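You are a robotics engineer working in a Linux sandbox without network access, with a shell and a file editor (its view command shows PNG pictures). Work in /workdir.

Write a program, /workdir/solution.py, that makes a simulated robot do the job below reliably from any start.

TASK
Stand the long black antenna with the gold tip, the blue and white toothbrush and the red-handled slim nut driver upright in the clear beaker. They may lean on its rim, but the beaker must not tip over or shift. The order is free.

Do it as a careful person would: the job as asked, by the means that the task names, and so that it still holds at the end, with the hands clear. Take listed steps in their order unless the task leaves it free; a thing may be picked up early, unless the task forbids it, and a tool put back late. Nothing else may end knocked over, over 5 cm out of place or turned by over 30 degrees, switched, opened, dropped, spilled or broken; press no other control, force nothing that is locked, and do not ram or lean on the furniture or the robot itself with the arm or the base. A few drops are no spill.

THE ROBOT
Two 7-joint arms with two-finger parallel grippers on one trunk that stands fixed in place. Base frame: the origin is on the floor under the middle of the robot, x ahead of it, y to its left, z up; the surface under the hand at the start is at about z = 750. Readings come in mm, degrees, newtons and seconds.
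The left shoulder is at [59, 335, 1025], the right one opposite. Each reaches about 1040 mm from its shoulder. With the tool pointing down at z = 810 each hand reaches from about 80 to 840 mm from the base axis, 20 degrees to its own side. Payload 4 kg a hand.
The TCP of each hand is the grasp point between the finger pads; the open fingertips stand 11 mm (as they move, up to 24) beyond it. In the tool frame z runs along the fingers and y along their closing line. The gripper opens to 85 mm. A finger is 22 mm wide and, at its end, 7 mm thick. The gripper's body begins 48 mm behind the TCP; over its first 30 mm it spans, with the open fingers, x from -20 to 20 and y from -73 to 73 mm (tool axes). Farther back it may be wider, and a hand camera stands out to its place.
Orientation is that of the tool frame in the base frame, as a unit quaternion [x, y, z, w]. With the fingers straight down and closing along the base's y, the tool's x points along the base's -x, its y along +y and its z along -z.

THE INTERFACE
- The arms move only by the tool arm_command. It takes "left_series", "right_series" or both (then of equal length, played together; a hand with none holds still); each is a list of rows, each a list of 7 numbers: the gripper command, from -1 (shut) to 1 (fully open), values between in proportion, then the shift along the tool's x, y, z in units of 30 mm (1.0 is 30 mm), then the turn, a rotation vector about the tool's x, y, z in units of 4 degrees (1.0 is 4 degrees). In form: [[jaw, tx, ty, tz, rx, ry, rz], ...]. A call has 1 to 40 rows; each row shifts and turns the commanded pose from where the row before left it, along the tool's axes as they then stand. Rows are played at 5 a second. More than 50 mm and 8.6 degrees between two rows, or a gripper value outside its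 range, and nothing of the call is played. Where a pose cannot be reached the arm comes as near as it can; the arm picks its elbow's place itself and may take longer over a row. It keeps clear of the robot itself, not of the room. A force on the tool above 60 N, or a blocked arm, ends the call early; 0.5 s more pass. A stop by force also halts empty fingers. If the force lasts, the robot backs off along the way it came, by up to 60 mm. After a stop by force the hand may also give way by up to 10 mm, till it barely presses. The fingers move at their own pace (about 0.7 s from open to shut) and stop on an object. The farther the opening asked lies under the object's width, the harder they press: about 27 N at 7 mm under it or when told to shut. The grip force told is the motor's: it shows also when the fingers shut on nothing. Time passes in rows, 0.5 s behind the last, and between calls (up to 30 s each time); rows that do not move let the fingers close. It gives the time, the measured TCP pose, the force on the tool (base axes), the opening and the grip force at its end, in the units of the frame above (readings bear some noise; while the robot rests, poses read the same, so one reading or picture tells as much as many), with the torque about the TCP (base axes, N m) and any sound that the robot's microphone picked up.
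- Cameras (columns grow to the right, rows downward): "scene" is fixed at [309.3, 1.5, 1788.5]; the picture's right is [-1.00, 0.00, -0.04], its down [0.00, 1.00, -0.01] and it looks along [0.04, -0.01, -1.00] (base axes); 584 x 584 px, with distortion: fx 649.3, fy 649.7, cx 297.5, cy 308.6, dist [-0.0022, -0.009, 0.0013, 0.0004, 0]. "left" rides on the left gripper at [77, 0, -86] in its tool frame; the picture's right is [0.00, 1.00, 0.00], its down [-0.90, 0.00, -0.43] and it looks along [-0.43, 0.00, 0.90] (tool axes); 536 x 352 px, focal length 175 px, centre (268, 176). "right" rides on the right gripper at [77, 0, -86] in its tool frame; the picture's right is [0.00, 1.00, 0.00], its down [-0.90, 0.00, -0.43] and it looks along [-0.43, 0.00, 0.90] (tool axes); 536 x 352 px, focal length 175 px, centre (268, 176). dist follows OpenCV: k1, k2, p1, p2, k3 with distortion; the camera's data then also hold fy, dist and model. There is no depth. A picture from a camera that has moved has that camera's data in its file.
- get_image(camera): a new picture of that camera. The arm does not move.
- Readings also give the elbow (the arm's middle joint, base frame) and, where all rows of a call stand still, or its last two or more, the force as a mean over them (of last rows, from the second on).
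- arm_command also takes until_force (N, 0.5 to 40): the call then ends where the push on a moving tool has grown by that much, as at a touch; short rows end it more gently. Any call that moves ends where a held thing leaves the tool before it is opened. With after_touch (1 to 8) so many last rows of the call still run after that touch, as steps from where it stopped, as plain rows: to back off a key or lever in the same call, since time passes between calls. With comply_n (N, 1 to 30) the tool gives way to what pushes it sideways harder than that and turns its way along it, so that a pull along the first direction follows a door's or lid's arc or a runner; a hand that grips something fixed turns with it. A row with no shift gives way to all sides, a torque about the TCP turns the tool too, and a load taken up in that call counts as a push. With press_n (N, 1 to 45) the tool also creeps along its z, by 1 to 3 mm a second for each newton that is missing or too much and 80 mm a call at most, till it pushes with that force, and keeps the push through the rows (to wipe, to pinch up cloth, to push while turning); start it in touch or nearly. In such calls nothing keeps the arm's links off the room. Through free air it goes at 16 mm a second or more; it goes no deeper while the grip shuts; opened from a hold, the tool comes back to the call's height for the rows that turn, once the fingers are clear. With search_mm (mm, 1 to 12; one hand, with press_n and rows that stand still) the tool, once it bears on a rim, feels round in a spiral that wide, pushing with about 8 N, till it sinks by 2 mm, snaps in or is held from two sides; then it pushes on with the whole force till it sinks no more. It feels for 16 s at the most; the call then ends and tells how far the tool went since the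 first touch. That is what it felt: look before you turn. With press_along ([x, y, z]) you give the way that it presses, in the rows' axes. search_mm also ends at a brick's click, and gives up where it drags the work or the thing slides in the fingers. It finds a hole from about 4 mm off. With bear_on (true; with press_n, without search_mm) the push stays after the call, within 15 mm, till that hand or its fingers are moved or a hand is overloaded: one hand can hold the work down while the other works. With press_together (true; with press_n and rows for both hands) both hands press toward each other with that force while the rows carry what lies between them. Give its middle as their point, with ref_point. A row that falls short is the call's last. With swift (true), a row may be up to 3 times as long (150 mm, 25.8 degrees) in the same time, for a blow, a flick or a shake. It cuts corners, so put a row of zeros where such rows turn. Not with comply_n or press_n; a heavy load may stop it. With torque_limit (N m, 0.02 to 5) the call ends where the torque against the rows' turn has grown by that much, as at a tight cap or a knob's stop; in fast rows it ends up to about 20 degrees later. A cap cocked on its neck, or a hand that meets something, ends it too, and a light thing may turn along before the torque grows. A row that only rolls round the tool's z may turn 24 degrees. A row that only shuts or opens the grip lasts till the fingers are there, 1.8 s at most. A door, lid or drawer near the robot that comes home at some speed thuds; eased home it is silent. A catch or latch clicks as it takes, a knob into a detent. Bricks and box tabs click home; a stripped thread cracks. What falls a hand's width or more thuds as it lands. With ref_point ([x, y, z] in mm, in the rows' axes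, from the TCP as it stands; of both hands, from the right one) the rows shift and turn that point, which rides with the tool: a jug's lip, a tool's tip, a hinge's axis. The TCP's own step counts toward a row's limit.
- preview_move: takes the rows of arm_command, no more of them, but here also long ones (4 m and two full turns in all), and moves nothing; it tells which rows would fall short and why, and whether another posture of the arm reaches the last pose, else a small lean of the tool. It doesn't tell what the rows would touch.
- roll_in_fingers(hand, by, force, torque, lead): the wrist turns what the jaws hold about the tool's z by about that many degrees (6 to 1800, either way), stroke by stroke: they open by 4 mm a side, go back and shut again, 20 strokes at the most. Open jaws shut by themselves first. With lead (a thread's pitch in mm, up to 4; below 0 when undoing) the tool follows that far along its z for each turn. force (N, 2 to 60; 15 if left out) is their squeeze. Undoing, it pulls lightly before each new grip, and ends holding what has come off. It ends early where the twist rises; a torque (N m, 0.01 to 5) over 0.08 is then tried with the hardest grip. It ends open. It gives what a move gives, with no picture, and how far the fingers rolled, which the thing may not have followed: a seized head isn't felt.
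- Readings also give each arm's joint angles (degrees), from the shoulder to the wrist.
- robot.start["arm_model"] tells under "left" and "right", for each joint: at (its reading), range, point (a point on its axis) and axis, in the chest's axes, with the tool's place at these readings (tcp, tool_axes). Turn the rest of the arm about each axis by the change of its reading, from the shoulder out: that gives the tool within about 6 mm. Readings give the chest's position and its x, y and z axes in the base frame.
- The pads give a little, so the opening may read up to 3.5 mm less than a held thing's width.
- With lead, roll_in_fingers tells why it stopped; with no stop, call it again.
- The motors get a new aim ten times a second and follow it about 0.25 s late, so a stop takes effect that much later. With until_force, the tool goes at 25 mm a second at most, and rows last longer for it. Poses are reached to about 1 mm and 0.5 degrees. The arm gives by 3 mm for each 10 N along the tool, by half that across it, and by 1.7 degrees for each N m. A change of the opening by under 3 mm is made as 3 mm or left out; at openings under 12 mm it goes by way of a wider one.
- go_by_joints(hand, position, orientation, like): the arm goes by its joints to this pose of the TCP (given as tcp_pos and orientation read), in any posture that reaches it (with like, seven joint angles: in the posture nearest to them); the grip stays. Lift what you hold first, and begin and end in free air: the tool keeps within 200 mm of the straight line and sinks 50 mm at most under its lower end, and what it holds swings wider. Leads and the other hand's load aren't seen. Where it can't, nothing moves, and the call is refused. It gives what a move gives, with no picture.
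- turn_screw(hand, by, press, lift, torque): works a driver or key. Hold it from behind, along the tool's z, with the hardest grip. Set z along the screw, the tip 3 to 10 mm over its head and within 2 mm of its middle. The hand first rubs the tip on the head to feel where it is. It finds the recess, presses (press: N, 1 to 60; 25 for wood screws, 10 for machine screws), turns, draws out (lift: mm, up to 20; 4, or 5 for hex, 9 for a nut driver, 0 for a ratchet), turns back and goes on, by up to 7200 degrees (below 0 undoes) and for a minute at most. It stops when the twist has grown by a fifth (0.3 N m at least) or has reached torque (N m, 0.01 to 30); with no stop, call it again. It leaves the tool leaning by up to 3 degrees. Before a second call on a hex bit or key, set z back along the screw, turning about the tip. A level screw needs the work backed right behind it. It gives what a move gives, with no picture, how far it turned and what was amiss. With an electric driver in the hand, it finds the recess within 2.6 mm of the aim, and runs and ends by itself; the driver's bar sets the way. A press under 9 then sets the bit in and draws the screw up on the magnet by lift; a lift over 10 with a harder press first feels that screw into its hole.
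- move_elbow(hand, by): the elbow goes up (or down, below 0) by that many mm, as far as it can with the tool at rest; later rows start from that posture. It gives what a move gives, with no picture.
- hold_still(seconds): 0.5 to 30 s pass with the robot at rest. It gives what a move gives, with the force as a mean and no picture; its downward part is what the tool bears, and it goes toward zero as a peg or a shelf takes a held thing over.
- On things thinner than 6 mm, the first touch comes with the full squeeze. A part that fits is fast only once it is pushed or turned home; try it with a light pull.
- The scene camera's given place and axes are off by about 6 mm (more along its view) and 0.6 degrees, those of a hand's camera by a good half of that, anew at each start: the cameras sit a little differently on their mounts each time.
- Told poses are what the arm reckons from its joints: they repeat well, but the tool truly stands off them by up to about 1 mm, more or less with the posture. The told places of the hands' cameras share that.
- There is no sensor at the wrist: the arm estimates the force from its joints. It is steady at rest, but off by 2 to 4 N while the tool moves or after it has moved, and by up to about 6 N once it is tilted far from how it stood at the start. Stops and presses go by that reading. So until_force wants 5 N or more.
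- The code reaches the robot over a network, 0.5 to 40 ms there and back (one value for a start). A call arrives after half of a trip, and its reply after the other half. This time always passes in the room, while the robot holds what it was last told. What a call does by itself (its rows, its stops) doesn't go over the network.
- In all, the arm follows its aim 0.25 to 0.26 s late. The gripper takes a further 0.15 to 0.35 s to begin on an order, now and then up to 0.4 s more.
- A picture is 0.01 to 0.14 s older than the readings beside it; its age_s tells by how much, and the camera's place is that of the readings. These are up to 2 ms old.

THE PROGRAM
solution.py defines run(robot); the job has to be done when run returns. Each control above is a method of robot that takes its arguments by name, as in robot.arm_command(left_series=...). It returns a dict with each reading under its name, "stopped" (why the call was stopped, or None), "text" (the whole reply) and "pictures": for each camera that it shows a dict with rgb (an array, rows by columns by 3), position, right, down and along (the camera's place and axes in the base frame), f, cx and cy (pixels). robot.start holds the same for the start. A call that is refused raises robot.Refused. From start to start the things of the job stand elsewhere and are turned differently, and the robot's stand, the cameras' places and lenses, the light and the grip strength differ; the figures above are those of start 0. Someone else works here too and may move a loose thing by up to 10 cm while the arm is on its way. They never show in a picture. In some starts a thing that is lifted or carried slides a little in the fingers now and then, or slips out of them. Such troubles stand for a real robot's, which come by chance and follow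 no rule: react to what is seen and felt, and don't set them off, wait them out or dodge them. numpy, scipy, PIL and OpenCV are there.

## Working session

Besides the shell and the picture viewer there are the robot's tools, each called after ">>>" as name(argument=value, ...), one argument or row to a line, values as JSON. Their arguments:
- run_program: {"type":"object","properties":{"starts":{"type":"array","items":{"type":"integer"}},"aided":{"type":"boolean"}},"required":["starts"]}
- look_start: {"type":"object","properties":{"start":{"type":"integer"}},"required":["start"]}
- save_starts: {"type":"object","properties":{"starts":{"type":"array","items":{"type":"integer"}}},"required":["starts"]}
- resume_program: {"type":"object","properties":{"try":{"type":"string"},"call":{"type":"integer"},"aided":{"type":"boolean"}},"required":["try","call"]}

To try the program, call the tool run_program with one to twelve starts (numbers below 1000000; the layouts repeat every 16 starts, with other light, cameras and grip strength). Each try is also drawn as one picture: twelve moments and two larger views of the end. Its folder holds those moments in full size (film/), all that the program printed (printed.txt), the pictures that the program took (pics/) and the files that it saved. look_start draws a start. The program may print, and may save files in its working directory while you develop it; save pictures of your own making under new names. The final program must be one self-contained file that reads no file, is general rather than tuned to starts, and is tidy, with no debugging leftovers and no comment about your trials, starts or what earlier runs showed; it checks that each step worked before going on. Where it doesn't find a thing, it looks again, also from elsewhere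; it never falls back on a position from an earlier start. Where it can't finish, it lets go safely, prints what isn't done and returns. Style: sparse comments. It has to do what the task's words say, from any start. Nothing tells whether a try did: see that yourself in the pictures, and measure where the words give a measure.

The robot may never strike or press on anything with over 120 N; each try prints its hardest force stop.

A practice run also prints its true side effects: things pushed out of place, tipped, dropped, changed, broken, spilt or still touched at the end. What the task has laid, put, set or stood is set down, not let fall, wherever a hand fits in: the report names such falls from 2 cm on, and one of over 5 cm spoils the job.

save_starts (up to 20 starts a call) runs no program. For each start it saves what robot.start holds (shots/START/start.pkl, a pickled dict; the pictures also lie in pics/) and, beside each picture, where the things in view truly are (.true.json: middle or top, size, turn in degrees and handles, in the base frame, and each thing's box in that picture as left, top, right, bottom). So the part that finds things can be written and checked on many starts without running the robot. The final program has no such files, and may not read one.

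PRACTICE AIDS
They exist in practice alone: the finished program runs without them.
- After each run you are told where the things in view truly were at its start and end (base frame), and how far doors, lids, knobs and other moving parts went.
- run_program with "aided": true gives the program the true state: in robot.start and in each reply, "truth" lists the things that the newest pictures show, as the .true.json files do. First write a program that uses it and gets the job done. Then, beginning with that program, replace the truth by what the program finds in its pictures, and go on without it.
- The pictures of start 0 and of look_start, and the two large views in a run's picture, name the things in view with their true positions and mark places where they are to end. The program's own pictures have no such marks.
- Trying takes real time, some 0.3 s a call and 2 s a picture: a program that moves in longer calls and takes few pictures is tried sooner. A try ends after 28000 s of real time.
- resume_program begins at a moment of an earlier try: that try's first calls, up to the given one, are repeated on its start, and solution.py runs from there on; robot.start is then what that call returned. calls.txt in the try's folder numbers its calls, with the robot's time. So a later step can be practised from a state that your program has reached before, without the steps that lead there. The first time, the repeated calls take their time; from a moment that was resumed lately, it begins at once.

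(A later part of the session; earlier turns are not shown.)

>>> run_program(
  starts=[0],
  aided=true,
)

```text
start 0: the program ran to its end; ended at 23 s after 21 calls; force stops 0; side effects: none; picture: runs/002_start0/film.png
truly, at the start (base frame, mm): toothbrush middle [336.0, 83.0, 758.0], turned -79.0 degrees; beaker middle [333.0, -63.0, 785.0], turned 81.0 degrees; nut driver middle [517.0, -124.0, 759.0], turned -83.0 degrees; long antenna middle [619.0, 91.0, 755.0], turned 97.0 degrees; front right bare motor middle [612.0, -284.0, 771.0], turned to -0.0 degrees (shut 0.0, open 360.0); second head strap link middle [683.0, -119.0, 762.0], turned to -0.0 degrees (shut -60.0, open 60.0); third head strap link middle [670.0, -90.0, 762.0], turned to -0.0 degrees (shut -60.0, open 60.0); first head strap link middle [709.0, -134.0, 762.0], turned to -0.0 degrees (shut -60.0, open 60.0); fourth head strap link middle [691.0, -64.0, 762.0], turned to -0.0 degrees (shut -60.0, open 60.0); spiral cable wrap middle [708.0, -102.0, 756.0], turned 112.0 degrees; sponge middle [340.0, -380.0, 766.0]; rear right bare motor middle [754.0, -238.0, 771.0], turned to -0.0 degrees (shut 0.0, open 360.0); bare quadcopter middle [715.0, -338.0, 780.0], turned -162.0 degrees; fifth head strap link middle [726.0, -57.0, 762.0], turned to -0.0 degrees (shut -60.0, open 60.0); front left bare motor middle [663.0, -442.0, 771.0], turned to 0.0 degrees (shut 0.0, open 360.0); sixth head strap link middle [758.0, -62.0, 762.0], turned to -0.0 degrees (shut -60.0, open 60.0)
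truly, at the end (base frame, mm): toothbrush middle [336.0, 83.0, 758.0], turned -79.0 degrees; beaker middle [333.0, -63.0, 785.0], turned 81.0 degrees; nut driver middle [517.0, -124.0, 759.0], turned -83.0 degrees; long antenna middle [619.0, 91.0, 755.0], turned 97.0 degrees; third head strap link middle [670.0, -90.0, 762.0], turned to -0.0 degrees (shut -60.0, open 60.0); second head strap link middle [683.0, -119.0, 762.0], turned to -0.0 degrees (shut -60.0, open 60.0); front right bare motor middle [612.0, -284.0, 771.0], turned to -0.0 degrees (shut 0.0, open 360.0); fourth head strap link middle [691.0, -64.0, 762.0], turned to -0.0 degrees (shut -60.0, open 60.0); first head strap link middle [709.0, -134.0, 762.0], turned to -0.0 degrees (shut -60.0, open 60.0); spiral cable wrap middle [708.0, -102.0, 756.0], turned 112.0 degrees; fifth head strap link middle [726.0, -57.0, 762.0], turned to -0.0 degrees (shut -60.0, open 60.0); sponge middle [340.0, -380.0, 766.0]; sixth head strap link middle [758.0, -62.0, 762.0], turned to -0.0 degrees (shut -60.0, open 60.0); rear right bare motor middle [754.0, -238.0, 771.0], turned to -0.0 degrees (shut 0.0, open 360.0); seventh head strap link middle [788.0, -52.0, 761.0], turned to -0.0 degrees (shut -60.0, open 60.0); bare quadcopter middle [715.0, -338.0, 780.0], turned -162.0 degrees
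truly, parts that move: front right bare motor turns from 0 (shut) to 360 (open) degrees: -0 at the start, -0 to -0 on the way, -0 at the end; second head strap link turns from -60 (shut) to 60 (open) degrees: -0 at the start, -0 to -0 on the way, -0 at the end; third head strap link turns from -60 (shut) to 60 (open) degrees: -0 at the start, -0 to -0 on the way, -0 at the end; first head strap link turns from -60 (shut) to 60 (open) degrees: -0 at the start, -0 to -0 on the way, -0 at the end; fourth head strap link turns from -60 (shut) to 60 (open) degrees: -0 at the start, -0 to -0 on the way, -0 at the end; rear right bare motor turns from 0 (shut) to 360 (open) degrees: -0 at the start, -0 to -0 on the way, -0 at the end; fifth head strap link turns from -60 (shut) to 60 (open) degrees: -0 at the start, -0 to -0 on the way, -0 at the end; front left bare motor turns from 0 (shut) to 360 (open) degrees: 0 at the start, 0 to 0 on the way, 0 at the end
left_force: [0.6, -0.3, 0.7]
left_wrist_torque: [0.02, 0.07, 0.0]
left_grip_width: 85.2
left_finger_force: 0.0
left_joint angles: [-8.5, 9.9, -33.2, 86.3, 5.5, 85.4, 155.3]
left_elbow: [127.0, 346.0, 1440.0]
right_tcp_pos: [411.3, -63.1, 900.0]
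right_orientation: [0.001, 1.0, 0.0, 0.0]
right_force: [2.2, -1.0, -0.3]
right_wrist_torque: [-0.03, 0.21, -0.09]
right_grip_width: 85.2
right_finger_force: 0.0
right_joint angles: [3.4, 38.0, -53.3, 99.0, 34.4, 60.8, 111.5]
right_elbow: [315.0, -322.9, 1360.0]
right joints allow a turn about the tool's z of: [360.0, -90.0]
chest position: [0.1, -0.1, 1024.8]
chest axes: [[1.0, 0.0, 0.0], [0.0, 1.0, 0.0], [0.0, 0.0, 1.0]]
taken ['stopped', 'text', 'taken', 'truth', 'pictures']
right 2 err [-0.6 -0.2  0. ] [0. 0. 0.] None [] 4.2 [5.8, 35.7, -53.0, 107.7, 35.0, 54.4, 104.9] 1.39
right 10 err [ 5.3  1.  -3.7] [ -4.85   7.46 -11.34] None [] 7.7 [18.3, 13.7, -14.6, 144.8, 47.1, -17.2, 150.9] 3.04
right 2 err [15.2 25.  35.2] [ -4.82   7.61 -11.28] None [] 8.7 [9.3, 15.0, -25.1, 144.7, 38.6, -15.3, 159.7] 0.85
right 2 err [-0.8 -0.3  0. ] [ 0.08 -0.3   0.16] None [] 10.2 [-29.7, 11.6, -56.6, 144.4, 70.8, -19.6, 146.1] 1.33
right 10 err [-0.1  1.  -0.8] [0.11 0.23 0.11] None [] 12.7 [-4.3, 48.9, -50.7, 90.0, 41.3, 61.5, 122.9] 2.22
right 6 err [ 0.2 -0.3  0.7] [ 0.11 -0.23  0.11] None [] 15.3 [22.4, 65.5, -45.5, 44.5, 41.2, 81.2, 127.3] 2.19
right 7 err [ 0.3  0.9 -0.6] [-0.34  0.23 -0.34] None [] 18.0 [26.5, 46.3, -49.3, 86.2, 37.2, 65.2, 96.5] 2.7
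right 6 err [ 0.5 -0.3  1.5] [ 0.34 -0.11  0.23] None [] 19.8 [-5.8, 33.7, -60.1, 86.4, 29.5, 76.8, 123.5] 1.69
left hand would fall short: row 1 (row 1: joint 6, 7 at its end (1 is at the shoulder); short by 1.0 mm and 84.0 degrees; another posture of the arm reaches the last pose)
clock: 23.2
left_tcp_pos: [449.8, 119.8, 999.8]
left_orientation: [-0.5, 0.5, -0.5, -0.5]
left_force: [2.0, -2.1, 1.0]
left_wrist_torque: [-0.03, 0.22, -0.35]
left_grip_width: 85.2
left_finger_force: 0.0
left_joint angles: [-51.9, 70.8, -60.9, 114.0, -45.8, 47.2, 139.0]
left_elbow: [297.1, 646.1, 1169.1]
right_tcp_pos: [450.4, -99.9, 1000.6]
right_orientation: [-0.002, 1.0, 0.0, 0.001]
right_force: [0.2, -2.1, 1.0]
right_wrist_torque: [0.21, -0.05, 0.08]
right_grip_width: 85.2
right_finger_force: 0.1
right_joint angles: [-5.5, 33.8, -59.9, 86.3, 29.6, 76.9, 123.3]
right_elbow: [286.9, -359.9, 1378.1]
chest position: [0.1, -0.1, 1024.8]
chest axes: [[1.0, 0.0, 0.0], [0.0, 1.0, 0.0], [0.0, 0.0, 1.0]]
```

```bash
cd /workdir; ls runs/002_start0 runs/002_start0/pics; cut -c1-250 runs/002_start0/printed.txt | head -12; cat runs/002_start0/calls.txt | cut -c1-150 | head -5; python3 -c "
import pickle,numpy as np,cv2
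s=pickle.load(open('runs/002_start0/shots.pkl','rb'))
h=[p['rgb'][...,::-1] for c,p in s if c!='scene']
print(len(h))
cv2.imwrite('pics/a.png',np.vstack([np.hstack(h[i:i+2]) for i in range(0,8,2)]))
"
```

```text
runs/002_start0:
calls.txt
film
film.png
pics
printed.txt
shots.pkl
solution.py

runs/002_start0/pics:
000_left.json
000_left.png
000_right.json
000_right.png
000_scene.json
000_scene.png
002_right.json
002_right.png
004_right.json
004_right.png
007_right.json
007_right.png
008_scene.json
008_scene.png
010_right.json
010_right.png
013_right.json
013_right.png
016_right.json
016_right.png
018_right.json
018_right.png
023_left.json
023_left.png
024_scene.json
024_scene.png
['stopped', 'text', 'clock', 'left_tcp_pos', 'left_orientation', 'left_force', 'left_wrist_torque', 'left_grip_width', 'left_finger_force', 'left_joint angles', 'left_elbow', 'right_tcp_pos', 'right_orientation', 'right_force', 'right_wrist_torque', 
<class 'list'>
right 6 err [ 1.3 -0.1  0. ] [ 0.    0.   -0.11] None [] 2.5 [3.4, 38.0, -53.3, 99.0, 34.4, 60.8, 111.5] 2.34
clock: 2.5
left_tcp_pos: [409.5, 209.2, 1106.0]
left_orientation: [0.001, 1.0, 0.0, 0.001]
left_force: [0.6, -0.3, 0.7]
left_wrist_torque: [0.02, 0.07, 0.0]
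left_grip_width: 85.2
left_finger_force: 0.0
left_joint angles: [-8.5, 9.9, -33.2, 86.3, 5.5, 85.4, 155.3]
left_elbow: [127.0, 346.0, 1440.0]
1 2.5 s arm_command
2 2.5 s get_image
3 4.2 s arm_command
4 4.3 s get_image
5 7.7 s arm_command
8
```

View /workdir/pics/a.png

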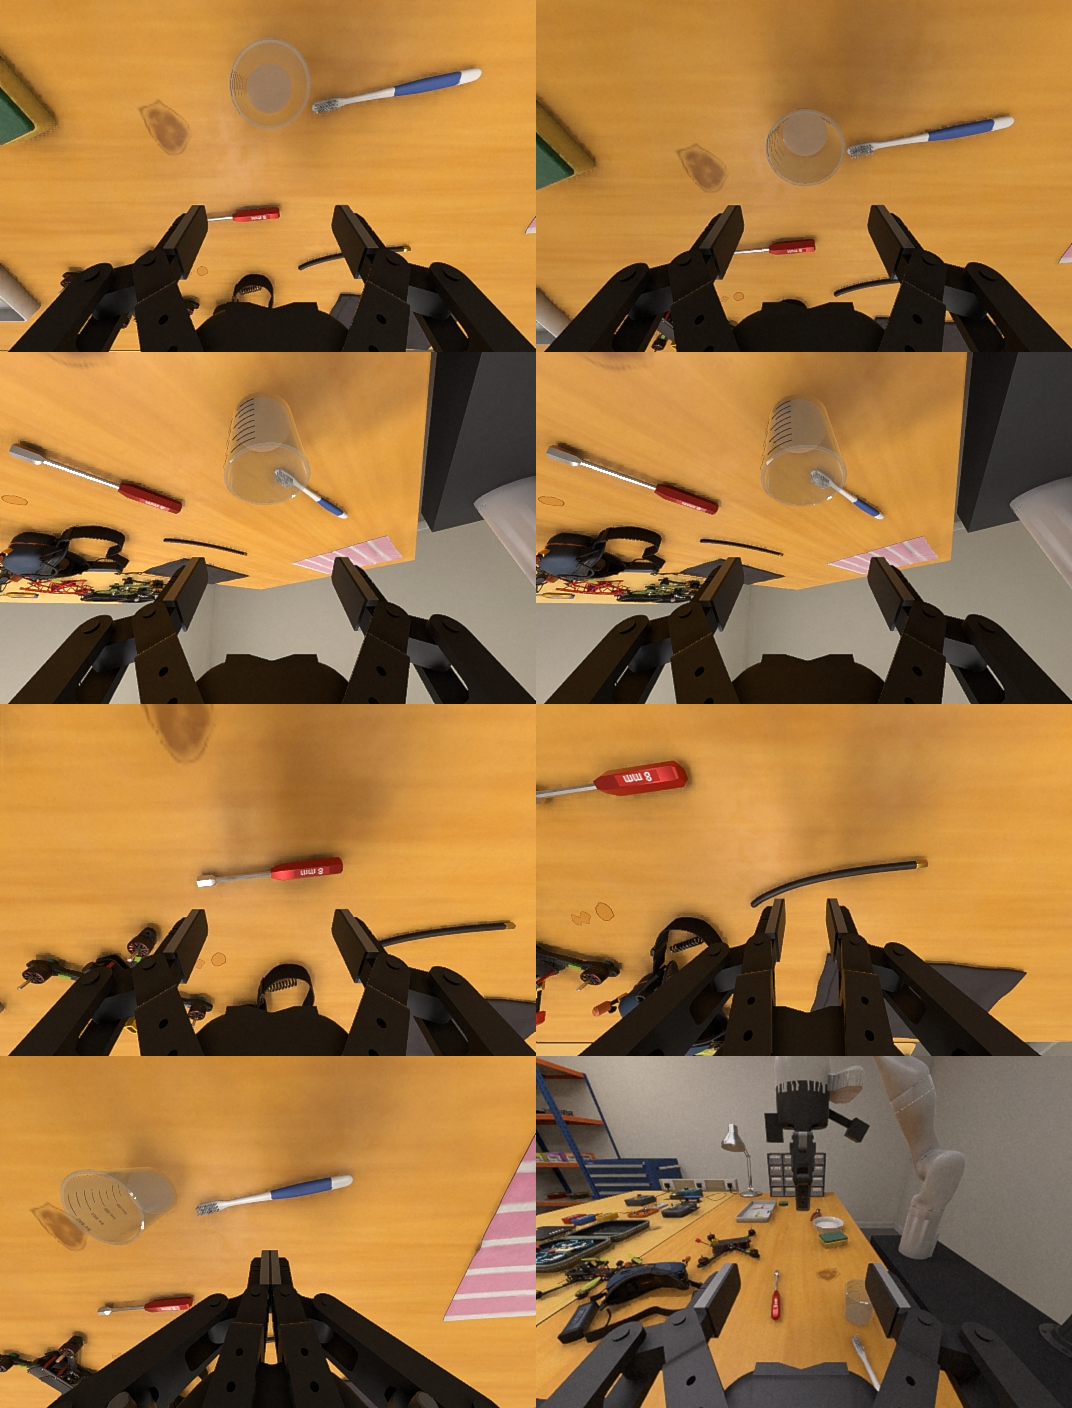

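```bash
cd /workdir; python3 -c "
import pickle,numpy as np,cv2
s=pickle.load(open('runs/002_start0/shots.pkl','rb'))
h=[p['rgb'][...,::-1] for c,p in s if c!='scene']
def cr(i,x,y,w=130,k=4): return cv2.resize(h[i][y:y+w,x:x+w],None,fx=k,fy=k,interpolation=cv2.INTER_CUBIC)
g=(255*(cr(7,200,0,160,3.25)/255.)**0.6).astype('uint8')
cv2.imwrite('pics/a.png',np.vstack([np.hstack([cr(0,205,20),cr(2,205,35)]),np.hstack([cr(6,50,85),g])]))
for c,p in s: print(c,{k:v for k,v in p.items() if k!='rgb'})
" | cut -c1-260
```

```text
right {'position': array([334.4, -62.7, 986.5]), 'right': array([0.0019, 1.    , 0.001 ]), 'down': array([ 0.9029, -0.0022,  0.4298]), 'along': array([ 4.298e-01,  1.000e-04, -9.029e-01]), 'f': 174.7, 'cx': 268.0, 'cy': 176.0, 'age_s': 0.016}
right {'position': array([285.2, -62.5, 966.4]), 'right': array([1.8e-03, 1.0e+00, 6.0e-04]), 'down': array([ 0.9033, -0.0019,  0.429 ]), 'along': array([ 4.290e-01, -3.000e-04, -9.033e-01]), 'f': 174.7, 'cx': 268.0, 'cy': 176.0, 'age_s': 0.043}
right {'position': array([ 271.9, -153.2,  919.1]), 'right': array([-0.7991,  0.5971,  0.07  ]), 'down': array([0.3269, 0.3338, 0.8842]), 'along': array([ 0.5046,  0.7294, -0.4619]), 'f': 174.7, 'cx': 268.0, 'cy': 176.0, 'age_s': 0.022}
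scene {'position': array([3.0930e+02, 1.5000e+00, 1.7885e+03]), 'right': array([-9.993e-01,  4.000e-04, -3.700e-02]), 'down': array([ 6.0e-04,  1.0e+00, -5.3e-03]), 'along': array([ 0.037 , -0.0054, -0.9993]), 'f': 649.3, 'cx': 297.5, 'cy': 308.6, 'fy': 649.7,
right {'position': array([ 271.7, -154.1,  918.3]), 'right': array([-0.7988,  0.5974,  0.0702]), 'down': array([0.3273, 0.3337, 0.884 ]), 'along': array([ 0.5048,  0.7292, -0.4621]), 'f': 174.7, 'cx': 268.0, 'cy': 176.0, 'age_s': 0.034}
right {'position': array([ 440.2, -123. ,  935.6]), 'right': array([-0.0015,  1.    ,  0.0026]), 'down': array([9.045e-01, 2.000e-04, 4.265e-01]), 'along': array([ 0.4265,  0.003 , -0.9045]), 'f': 174.7, 'cx': 268.0, 'cy': 176.0, 'age_s': 0.021}
right {'position': array([523. ,  59.7, 936.8]), 'right': array([-1.2e-03,  1.0e+00,  8.0e-04]), 'down': array([9.021e-01, 7.000e-04, 4.315e-01]), 'along': array([ 0.4315,  0.0013, -0.9021]), 'f': 174.7, 'cx': 268.0, 'cy': 176.0, 'age_s': 0.014}
right {'position': array([283.5,  82.2, 965.9]), 'right': array([ 0.0065,  1.    , -0.0057]), 'down': array([ 0.9045, -0.0035,  0.4266]), 'along': array([ 0.4266, -0.0079, -0.9045]), 'f': 174.7, 'cx': 268.0, 'cy': 176.0, 'age_s': 0.04}
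left {'position': array([ 450. ,  205.3, 1077.3]), 'right': array([-1.0e+00,  2.3e-03,  3.0e-04]), 'down': array([ 8.000e-04,  4.313e-01, -9.022e-01]), 'along': array([-0.0021, -0.9022, -0.4313]), 'f': 174.7, 'cx': 268.0, 'cy': 176.0, 'age_s': 0.042}
scene {'position': array([3.0930e+02, 1.5000e+00, 1.7885e+03]), 'right': array([-9.993e-01,  4.000e-04, -3.700e-02]), 'down': array([ 6.0e-04,  1.0e+00, -5.3e-03]), 'along': array([ 0.037 , -0.0054, -0.9993]), 'f': 649.3, 'cx': 297.5, 'cy': 308.6, 'fy': 649.7,
```

View /workdir/pics/a.png

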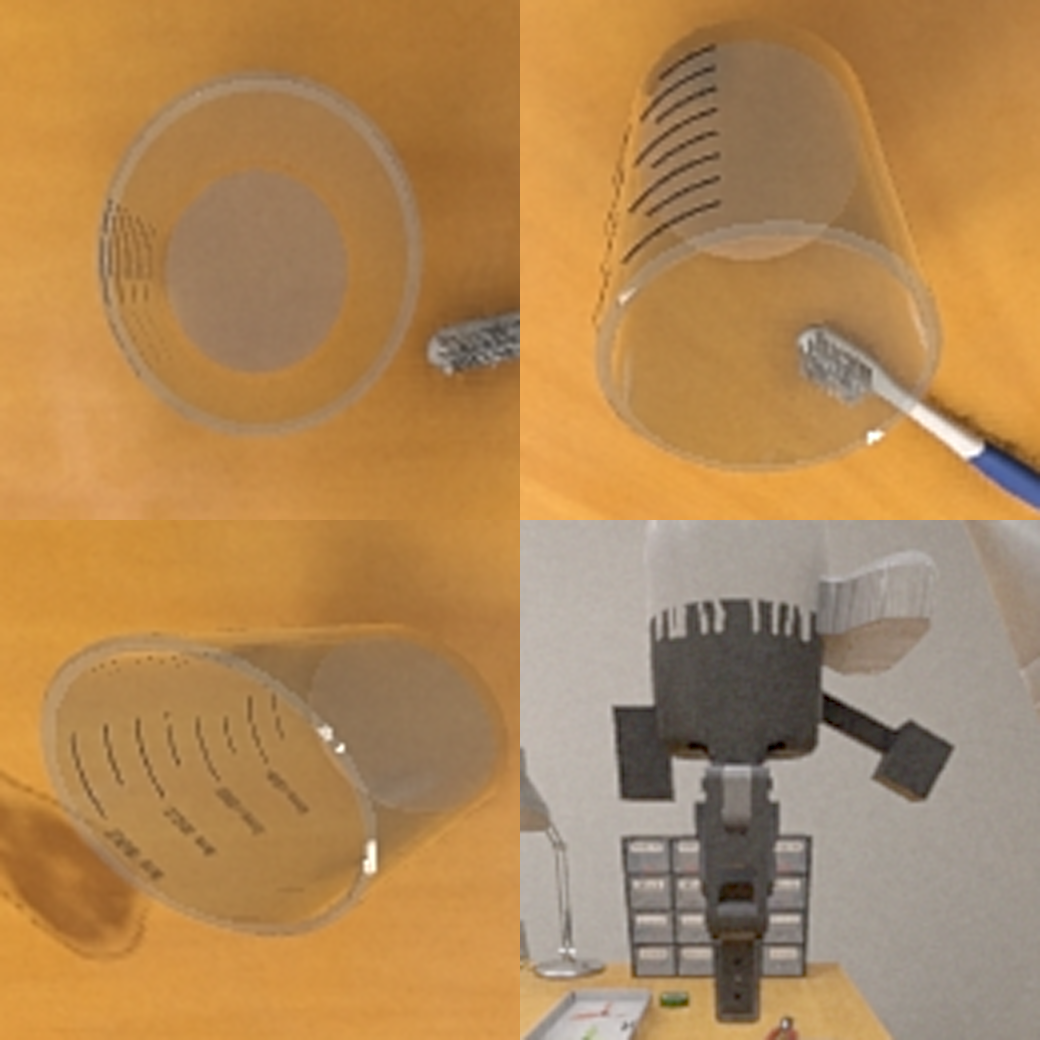

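```bash
cd /workdir; cat > dev/geo.py <<'EOF'
import numpy as np, cv2
def project(c,P):
    d=np.asarray(P,float)-c['position']; z=d@c['along']; z=np.where(z>1,z,np.nan)
    x=d@c['right']/z; y=d@c['down']/z
    if 'dist' in c:
        k1,k2,p1,p2,k3=c['dist']; r2=x*x+y*y; s=1+r2*(k1+r2*(k2+r2*k3))
        x,y=x*s+2*p1*x*y+p2*(r2+2*x*x), y*s+p1*(r2+2*y*y)+2*p2*x*y
    return np.stack([c['cx']+c['f']*x,c['cy']+c.get('fy',c['f'])*y],-1)
def plane(c,o,u,v,nu,nv,res):
    a=(np.arange(nu)-nu/2)*res; b=(np.arange(nv)-nv/2)*res
    P=np.array(o,float)+a[None,:,None]*np.array(u,float)+b[:,None,None]*np.array(v,float)
    uv=np.nan_to_num(project(c,P),nan=-1).astype(np.float32)
    return cv2.remap(c['rgb'],uv[...,0],uv[...,1],cv2.INTER_CUBIC)
def grid(im,res,step=10):
    im=im.copy(); h,w=im.shape[:2]; s=step/res
    for i in range(-60,61):
        for j in range(-60,61):
            x,y=int(w/2+i*s),int(h/2+j*s)
            if 0<=x<w-1 and 0<=y<h-1: im[y:y+2,x:x+2]=(0,255,255) if (i and j) else (255,0,255)
    return im
EOF
python3 -c "
import pickle,numpy as np,cv2,sys
sys.path.insert(0,'dev');from geo import *
s=pickle.load(open('runs/002_start0/shots.pkl','rb'))
h=[p for c,p in s if c!='scene']
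r=.25
A=np.hstack([grid(plane(h[0],[333,-63,820],[1,0,0],[0,-1,0],340,340,r),r),grid(plane(h[0],[333,-63,753],[1,0,0],[0,-1,0],340,340,r),r),grid(plane(h[6],[333,-63,820],[1,0,0],[0,-1,0],340,340,r),r)])
def it(c,o,yaw):
    a=np.radians(yaw); return grid(plane(c,o,[np.cos(a),np.sin(a),0],[np.sin(a),-np.cos(a),0],1020,220,.22),.22)
G=grid(plane(h[7],[450.4,-99.9,1080.6],[-1,0,0],[0,0,-1],1020,700,.3),.3)
G=(255*(G/255.)**.6).astype('uint8')
cv2.imwrite('pics/a.png',np.vstack([A,it(h[4],[517,-124,759],-83),it(h[5],[619,91,755],97),it(h[1],[336,83,756],-79),G[50:650]])[...,::-1])
"
```

```text
(no output)
```

View /workdir/pics/a.png

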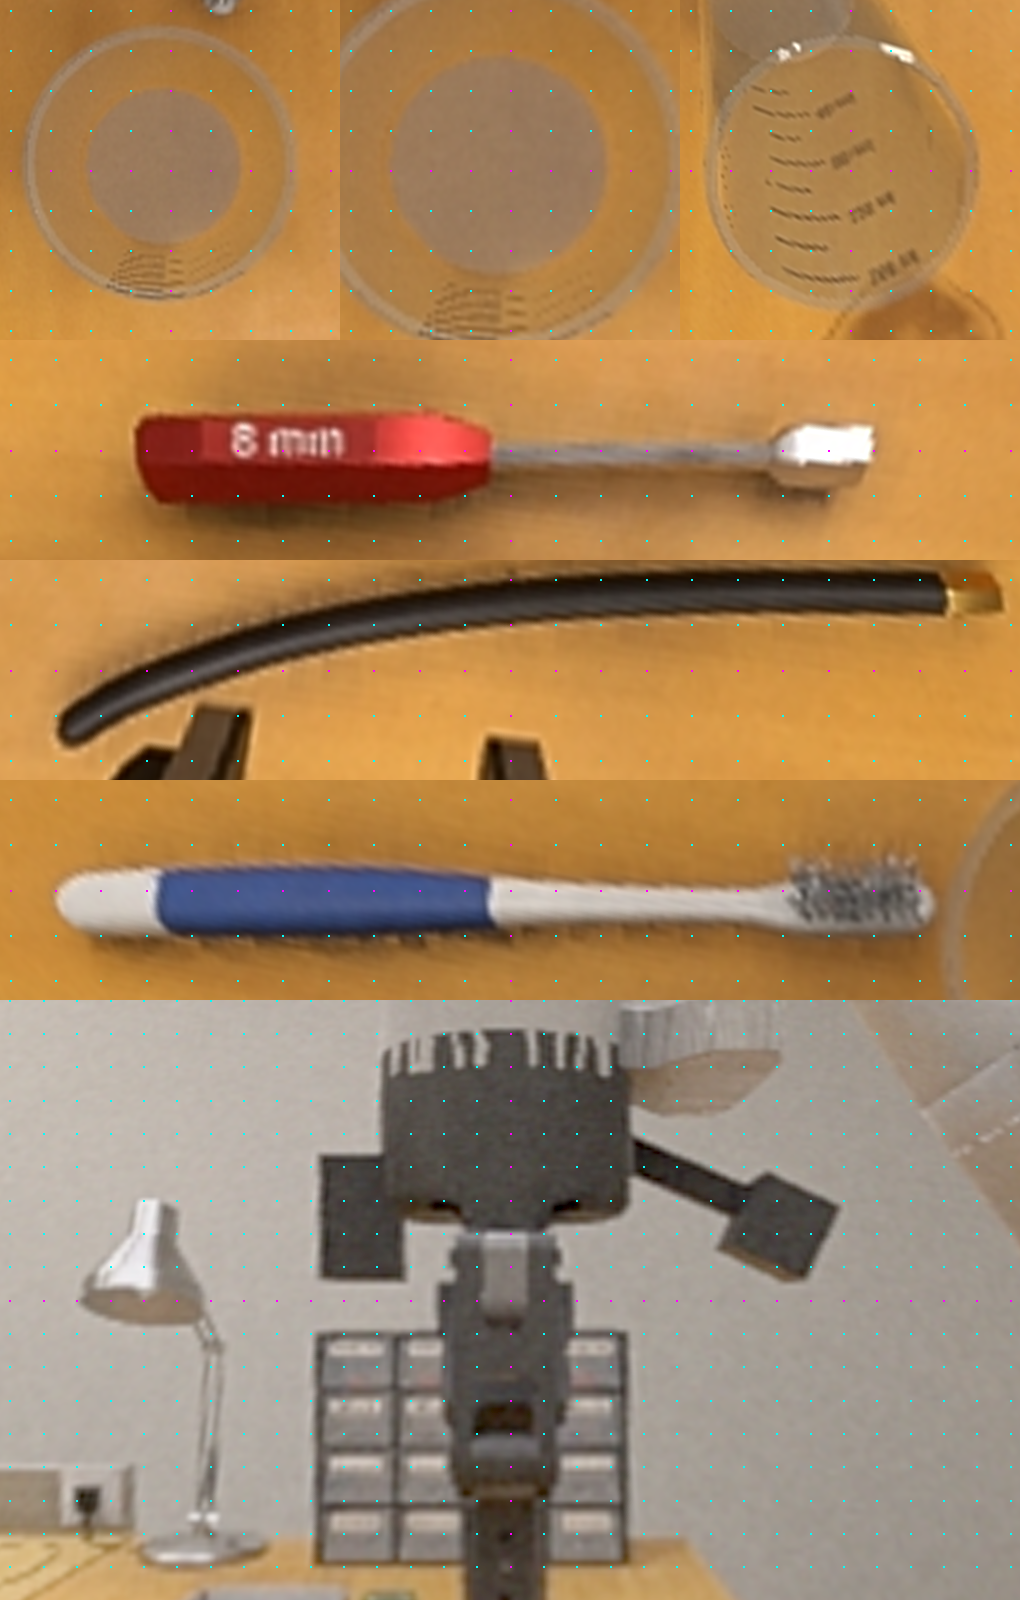

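```bash
cd /workdir; cat > dev/p1_kin.py <<'EOF'
"""Stands a nut driver, a toothbrush and an antenna in a clear beaker. Units: mm, radians, base frame."""
import cv2
import numpy as np
from scipy.optimize import least_squares
from scipy.spatial.transform import Rotation

TABLE = 750.0
EX, EY, UP = np.eye(3)
HANDS = ("left", "right")
rad = np.radians
norm = np.linalg.norm


# ---------------------------------------------------------------- geometry

def unit(v):
    v = np.asarray(v, float)
    return v / np.maximum(norm(v, axis=-1, keepdims=True), 1e-9)


def dot(a, b):
    return np.sum(a * b, axis=-1)


def rot(vec):
    vec = np.asarray(vec, float)
    return Rotation.from_rotvec(vec.reshape(-1, 3)).as_matrix().reshape(vec.shape + (3,))


def turn(axis, angle):
    return rot(np.asarray(angle, float)[..., None] * axis)


def rotvec(R):
    return Rotation.from_matrix(R.reshape(-1, 3, 3)).as_rotvec().reshape(R.shape[:-1])


def tr(R):
    return np.swapaxes(R, -1, -2)


def apply(R, v):
    return (R @ np.asarray(v, float)[..., None])[..., 0]


def heading(angle):
    angle = np.asarray(angle, float)
    return np.stack([np.cos(angle), np.sin(angle), 0 * angle], -1)


def pose(R, p):
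    p = np.asarray(p, float)
    T = np.zeros(np.broadcast_shapes(R.shape[:-2], p.shape[:-1]) + (4, 4))
    T[..., :3, :3], T[..., :3, 3], T[..., 3, 3] = R, p, 1
    return T


def inverse(T):
    return pose(tr(T[..., :3, :3]), -apply(tr(T[..., :3, :3]), T[..., :3, 3]))


def place(T, points):
    return points @ tr(T[..., :3, :3]) + T[..., None, :3, 3]


def shifted(T, by):
    return pose(T[..., :3, :3], T[..., :3, 3] + by)


def between(A, B, t):
    t = np.asarray(t, float)[..., None]
    R = A[:3, :3] @ rot(t * rotvec(A[:3, :3].T @ B[:3, :3]))
    return pose(R, A[:3, 3] + t * (B[:3, 3] - A[:3, 3]))


def frame(z, x):
    z = unit(z)
    x = unit(x - z * dot(x, z)[..., None])
    x, z = np.broadcast_arrays(x, z)
    return np.stack([x, np.cross(z, x), z], -1)


def combos(*values):
    return [g.ravel() for g in np.meshgrid(*values, indexing="ij")]


def wrap(angle):
    return (angle + np.pi) % (2 * np.pi) - np.pi


def gaps(a, b):
    """Least gap between each set of spheres a (..., n, 4) and the spheres b (m, 4)."""
    if not len(b):
        return np.full(a.shape[:-2], 1e3)
    flat = a.reshape((-1,) + a.shape[-2:])
    out = np.empty(len(flat))
    for i in range(0, len(flat), 256):
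        c = flat[i:i + 256, :, :3]
        d2 = dot(c, c)[..., None] + dot(b[:, :3], b[:, :3]) - 2 * c @ b[:, :3].T
        out[i:i + 256] = ((np.sqrt(np.maximum(d2, 0)) - b[:, 3]).min(-1) - flat[i:i + 256, :, 3]).min(-1)
    return out.reshape(a.shape[:-2])


def place_spheres(T, spheres):
    centres = place(T, spheres[:, :3])
    return np.concatenate([centres, np.broadcast_to(spheres[:, 3:], centres.shape[:-1] + (1,))], -1)


# ---------------------------------------------------------------- the robot's shape and joints

def finger_swing(opening):
    return np.arccos((opening / 2 - 5.7) / 57.5) - np.arctan2(44, 37)


def fingertip(opening):
    return 57.5 * np.sin(finger_swing(opening) + np.arctan2(44, 37)) - 33.0


def gripper_spheres(opening):
    """The gripper as spheres in the tool frame; the first eight are the fingers' ends."""
    a, tip, y = finger_swing(opening), fingertip(opening), opening / 2
    knuckle = np.array([30.6 + 31.5 * np.cos(a) + 3.8 * np.sin(a), -83.5 + 31.5 * np.sin(a) - 3.8 * np.cos(a)])
    pin = np.array([y + 25.5, tip - 51])
    ends = [(x, s * (y + 4), z, 6.5) for z in (tip - 6, tip - 17) for s in (1, -1) for x in (5, -5)]
    side = [(y + 6, tip - 29, 8), (y + 12, tip - 41, 10), (y + 3, tip - 50, 12)]
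    side += [(*(pin + (knuckle - pin) * t), 10) for t in (0, 0.33, 0.67, 1)] + [(44, -80, 13)]
    links = [(x, s * v, z, r) for v, z, r in side for s in (1, -1) for x in (6, -6)]
    body = [(0, 18, -66, 22), (0, -18, -66, 22), (0, 20, -90, 26), (0, -20, -90, 26), (0, 0, -122, 44)]
    boxes = [(-44, v, z, 18) for v in (11, -11) for z in (-98, -114)] + [(81, 0, -102, 23), (52, 0, -118, 12)]
    wrist = [(58, v, -156, 28) for v in (25, -25)]
    return np.array(ends + links + body + boxes + wrist, float)


class Arm:
    LINKS = [(1, 3, np.linspace(0.15, 1, 7), 58), (3, 5, np.linspace(0.2, 1, 5), 56), (5, 6, [0.3, 0.6, 0.85], 48)]

    def __init__(self, start, hand):
        model = start["arm_model"][hand]
        chest = pose(np.array(start["chest axes"]).T, start["chest position"])
        self.at, self.range = rad(model["at"]), rad(model["range"])
        self.axis = unit(np.array(model["axis"]) @ chest[:3, :3].T)
        self.point = place(chest, np.array(model["point"]))
        axes = np.array(model["tool_axes"])
        self.tool = chest @ pose(frame(axes[2], axes[0]), model["tcp"])
        points, axes, tool = self.chain(np.zeros(7))
        self.sign = np.sign(dot(axes, np.array([UP, EY] * 3 + [UP])))
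        self.upright = tool[:3, :3]
        self.lengths = np.diff([points[1, 2], points[3, 2], points[5, 2], tool[2, 3]])
        self.side = np.sign(self.point[1, 1])

    def chain(self, q):
        R, t = np.broadcast_to(np.eye(3), q.shape[:-1] + (3, 3)), np.zeros(q.shape[:-1] + (3,))
        points, axes = [], []
        for i in range(7):
            points.append(R @ self.point[i] + t)
            axes.append(R @ self.axis[i])
            R = R @ turn(self.axis[i], q[..., i] - self.at[i])
            t = points[-1] - R @ self.point[i]
        return np.stack(points, -2), np.stack(axes, -2), pose(R, t) @ self.tool

    def fk(self, q):
        return self.chain(q)[2]

    def spheres(self, q, hand_spheres):
        points, _, tool = self.chain(q)
        links = [np.concatenate([points[..., a, :] * (1 - t) + points[..., b, :] * t,
                                 np.full(q.shape[:-1] + (1,), r)], -1) for a, b, ts, r in self.LINKS for t in ts]
        return np.stack(links, -2), place_spheres(tool, hand_spheres)

    def refine(self, q, T, steps=4):
        """The joints nearest to q that reach T, and how far they miss it."""
        for step in range(steps + 1):
            points, axes, tool = self.chain(q)
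            error = np.concatenate([T[..., :3, 3] - tool[..., :3, 3],
                                    300 * rotvec(T[..., :3, :3] @ tr(tool[..., :3, :3]))], -1)
            if step == steps:
                return q, norm(error, axis=-1)
            J = tr(np.concatenate([np.cross(axes, tool[..., None, :3, 3] - points), 300 * axes], -1))
            dq = apply(tr(J), np.linalg.solve(J @ tr(J) + 100 * np.eye(6), error[..., None])[..., 0])
            q = q + dq / np.maximum(1, np.abs(dq).max(-1, keepdims=True) / 0.4)

    def postures(self, T):
        """Rough joints (n, k, 7) for poses (n, 4, 4), over elbow swivels and both wrist flips."""
        upper, fore, hand = self.lengths
        swivel, flip = combos(rad(np.arange(-75, 76, 15)), [1, -1])
        reach = (T[:, :3, 3] - hand * T[:, :3, 2] - self.point[1])[:, None]
        span = np.clip(norm(reach, axis=-1, keepdims=True), 150, upper + fore - 0.01)
        along = unit(reach)
        lift = unit(UP - along * along[..., 2:])
        out = lift * np.cos(swivel)[:, None] + np.cross(along, lift) * np.sin(swivel)[:, None]
        a = (upper ** 2 - fore ** 2 + span ** 2) / (2 * span)
        elbow = a * along + np.sqrt(upper ** 2 - a ** 2) * out
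        q1, q2 = np.arctan2(elbow[..., 1], elbow[..., 0]), np.arccos(elbow[..., 2] / upper)
        R = turn(UP, q1) @ turn(EY, q2)
        f = apply(tr(R), unit(span * along - elbow))
        q3, q4 = np.arctan2(f[..., 1], f[..., 0]), np.arccos(np.clip(f[..., 2], -1, 1))
        W = tr(R @ turn(UP, q3) @ turn(EY, q4)) @ T[:, None, :3, :3] @ self.upright.T
        q5 = np.arctan2(flip * W[..., 1, 2], flip * W[..., 0, 2])
        q6 = flip * np.arccos(np.clip(W[..., 2, 2], -1, 1))
        q7 = np.arctan2(flip * W[..., 2, 1], -flip * W[..., 2, 0])
        return np.stack([q1, q2, q3, q4, q5, q6, q7], -1) * self.sign

    def margin(self, q):
        return np.minimum(q - self.range[:, 0], self.range[:, 1] - q).min(-1)

    def strain(self, q):
        """Grows toward the joints' ends and a straight wrist, elbow or shoulder; infinite beyond them."""
        room = np.degrees(np.concatenate([q - self.range[:, 0], self.range[:, 1] - q, q[..., [3]] - rad(8),
                                          np.abs(q[..., [1, 5]]) + rad(3)], -1))
        cost = (np.maximum(0, 1 - room / 28) ** 2).sum(-1) * 3 + 0.15 * q[..., 2] ** 2
        return np.where(room.min(-1) > 4, cost, np.inf)
EOF
cat > /tmp/t.py <<'EOF'
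import pickle,sys,time
exec(open('/workdir/dev/p1_kin.py').read())
np.set_printoptions(precision=3,suppress=True,linewidth=150)
s=pickle.load(open('/workdir/shots/0/start.pkl','rb'))
for h in HANDS:
    A=Arm(s,h); p,a,T=A.chain(np.zeros(7)); print(p.T,A.sign,A.lengths,A.upright.ravel())
    q=A.at; T=A.fk(q); Q=A.postures(T[None])[0]
    q2,e=A.refine(Q,T); print(np.abs(A.fk(Q)-T)[:,:3,3].max(), e.max(), np.degrees(np.abs(q2-Q)).max())
A=Arm(s,'right')
for q in ([3.4, 38.0, -53.3, 99.0, 34.4, 60.8, 111.5],[22.4, 65.5, -45.5, 44.5, 41.2, 81.2, 127.3],[-5.5, 33.8, -59.9, 86.3, 29.6, 76.9, 123.3]): print(A.fk(rad(q))[:3,3])
print(Arm(s,'left').fk(rad([-51.9, 70.8, -60.9, 114.0, -45.8, 47.2, 139.0])))
print([(o,round(fingertip(o),1)) for o in (0,10,20,30,40,60,85)])
EOF
python3 /tmp/t.py
```

```text
[[  60.232   60.225   60.195   60.258   60.276   60.301   60.387]
 [ 329.876  335.236  341.671  335.272  328.932  328.697  328.579]
 [ 896.4   1024.8   1235.228 1445.566 1654.002 1759.932 1927.332]] [-1.  1.  1.  1.  1.  1.  1.] [420.766 314.366 309.5  ] [-1. -0.  0.  0. -1. -0.  0. -0.  1.]
19.32986332232008 4.849464019383971e-06 3.670615459904367
[[  59.968   59.951   59.936   59.984   59.966   59.981   59.92 ]
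 [-330.124 -335.5   -341.876 -335.568 -329.194 -329.007 -328.782]
 [ 896.4   1024.8   1235.149 1445.546 1653.956 1759.849 1927.249]] [ 1.  1. -1.  1. -1.  1. -1.] [420.746 314.303 309.5  ] [-1. -0.  0.  0. -1.  0.  0.  0.  1.]
17.610644131564925 3.930165061379555e-08 2.352580870897045
[411.588 -63.671 900.138]
[600.326  59.    850.45 ]
[ 450.781 -100.021 1000.381]
[[ -0.001  -1.     -0.001 449.991]
 [ -0.      0.001  -1.    119.706]
 [  1.     -0.001  -0.    999.987]
 [  0.      0.      0.      1.   ]]
[(0, np.float64(24.2)), (10, np.float64(24.5)), (20, np.float64(24.3)), (30, np.float64(23.7)), (40, np.float64(22.7)), (60, np.float64(19.1)), (85, np.float64(11.2))]
```

>>> save_starts(
  starts=[16,33,50,67,84,101,118,135,152,169,186,203,220,237,254,271],
)

```text
shots/16: start.pkl, pics/000_scene.true.json, pics/000_right.true.json, pics/000_left.true.json
shots/33: start.pkl, pics/000_scene.true.json, pics/000_right.true.json, pics/000_left.true.json
shots/50: start.pkl, pics/000_scene.true.json, pics/000_right.true.json, pics/000_left.true.json
shots/67: start.pkl, pics/000_scene.true.json, pics/000_right.true.json, pics/000_left.true.json
shots/84: start.pkl, pics/000_scene.true.json, pics/000_right.true.json, pics/000_left.true.json
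shots/101: start.pkl, pics/000_scene.true.json, pics/000_right.true.json, pics/000_left.true.json
shots/118: start.pkl, pics/000_scene.true.json, pics/000_right.true.json, pics/000_left.true.json
shots/135: start.pkl, pics/000_scene.true.json, pics/000_right.true.json, pics/000_left.true.json
shots/152: start.pkl, pics/000_scene.true.json, pics/000_right.true.json, pics/000_left.true.json
shots/169: start.pkl, pics/000_scene.true.json, pics/000_right.true.json, pics/000_left.true.json
shots/186: start.pkl, pics/000_scene.true.json, pics/000_right.true.json, pics/000_left.true.json
shots/203: start.pkl, pics/000_scene.true.json, pics/000_right.true.json, pics/000_left.true.json
shots/220: start.pkl, pics/000_scene.true.json, pics/000_right.true.json, pics/000_left.true.json
shots/237: start.pkl, pics/000_scene.true.json, pics/000_right.true.json, pics/000_left.true.json
shots/254: start.pkl, pics/000_scene.true.json, pics/000_right.true.json, pics/000_left.true.json
shots/271: start.pkl, pics/000_scene.true.json, pics/000_right.true.json, pics/000_left.true.json
```

```bash
cd /workdir; ls dev; python3 -c "
import json,pickle,numpy as np,cv2
for s in [16, 33, 50, 67, 84, 101, 118, 135, 152, 169, 186, 203, 220, 237, 254, 271]:
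    d=pickle.load(open(f'shots/{s}/start.pkl','rb'));P=d['pictures']
    T={}
    for c in ['scene','left','right']:
        for t in json.load(open(f'shots/{s}/pics/000_{c}.true.json'))['things']: T.setdefault(t['name'],t)
    print(s,s%16,P['scene']['position'].round(),[(T[n]['centre'],T[n]['size'][0]) for n in ['beaker','nut driver'] if n in T])
"
```

```text
explore1.py
geo.py
p1_kin.py
16 0 [ 108.  -88. 1758.] [([333.0, -63.0, 785.0], 68.0), ([517.0, -124.0, 759.0], 155.0)]
33 1 [ 624.  298. 2091.] [([413.0, -16.0, 785.0], 68.0), ([673.0, 69.0, 759.0], 155.0)]
50 2 [ 170.   32. 1705.] [([429.0, -93.0, 785.0], 68.0), ([592.0, 25.0, 759.0], 155.0)]
67 3 [  20. -204. 1783.] [([513.0, -434.0, 785.0], 68.0), ([259.0, 21.0, 759.0], 155.0)]
84 4 [ 464.   24. 1755.] [([602.0, -115.0, 785.0], 68.0), ([478.0, 239.0, 759.0], 155.0)]
101 5 [ 468.    6. 1792.] [([334.0, -245.0, 785.0], 68.0), ([384.0, 29.0, 759.0], 155.0)]
118 6 [ 394.   76. 1766.] [([588.0, -127.0, 785.0], 68.0), ([524.0, -23.0, 759.0], 155.0)]
135 7 [ 665.  -93. 2145.] [([344.0, -146.0, 785.0], 68.0), ([349.0, -59.0, 759.0], 155.0)]
152 8 [ 821.   84. 1789.] [([665.0, -174.0, 785.0], 68.0), ([660.0, 100.0, 759.0], 155.0)]
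169 9 [ -35.   75. 1749.] [([432.0, -197.0, 785.0], 68.0), ([262.0, 313.0, 759.0], 155.0)]
186 10 [ 156.  220. 1689.] [([421.0, -62.0, 785.0], 68.0), ([396.0, 260.0, 759.0], 155.0)]
203 11 [ 178.  -81. 1753.] [([517.0, -248.0, 785.0], 68.0), ([446.0, 210.0, 759.0], 155.0)]
220 12 [ 156.  -89. 1849.] [([388.0, -222.0, 785.0], 68.0), ([257.0, 188.0, 759.0], 155.0)]
237 13 [ 286.  275. 1791.] [([362.0, 16.0, 785.0], 68.0), ([375.0, 313.0, 759.0], 155.0)]
254 14 [ 568. -281. 1784.] [([281.0, -243.0, 785.0], 68.0), ([618.0, 43.0, 759.0], 155.0)]
271 15 [  14.   13. 1754.] [([308.0, -47.0, 785.0], 68.0), ([368.0, 93.0, 759.0], 155.0)]
```

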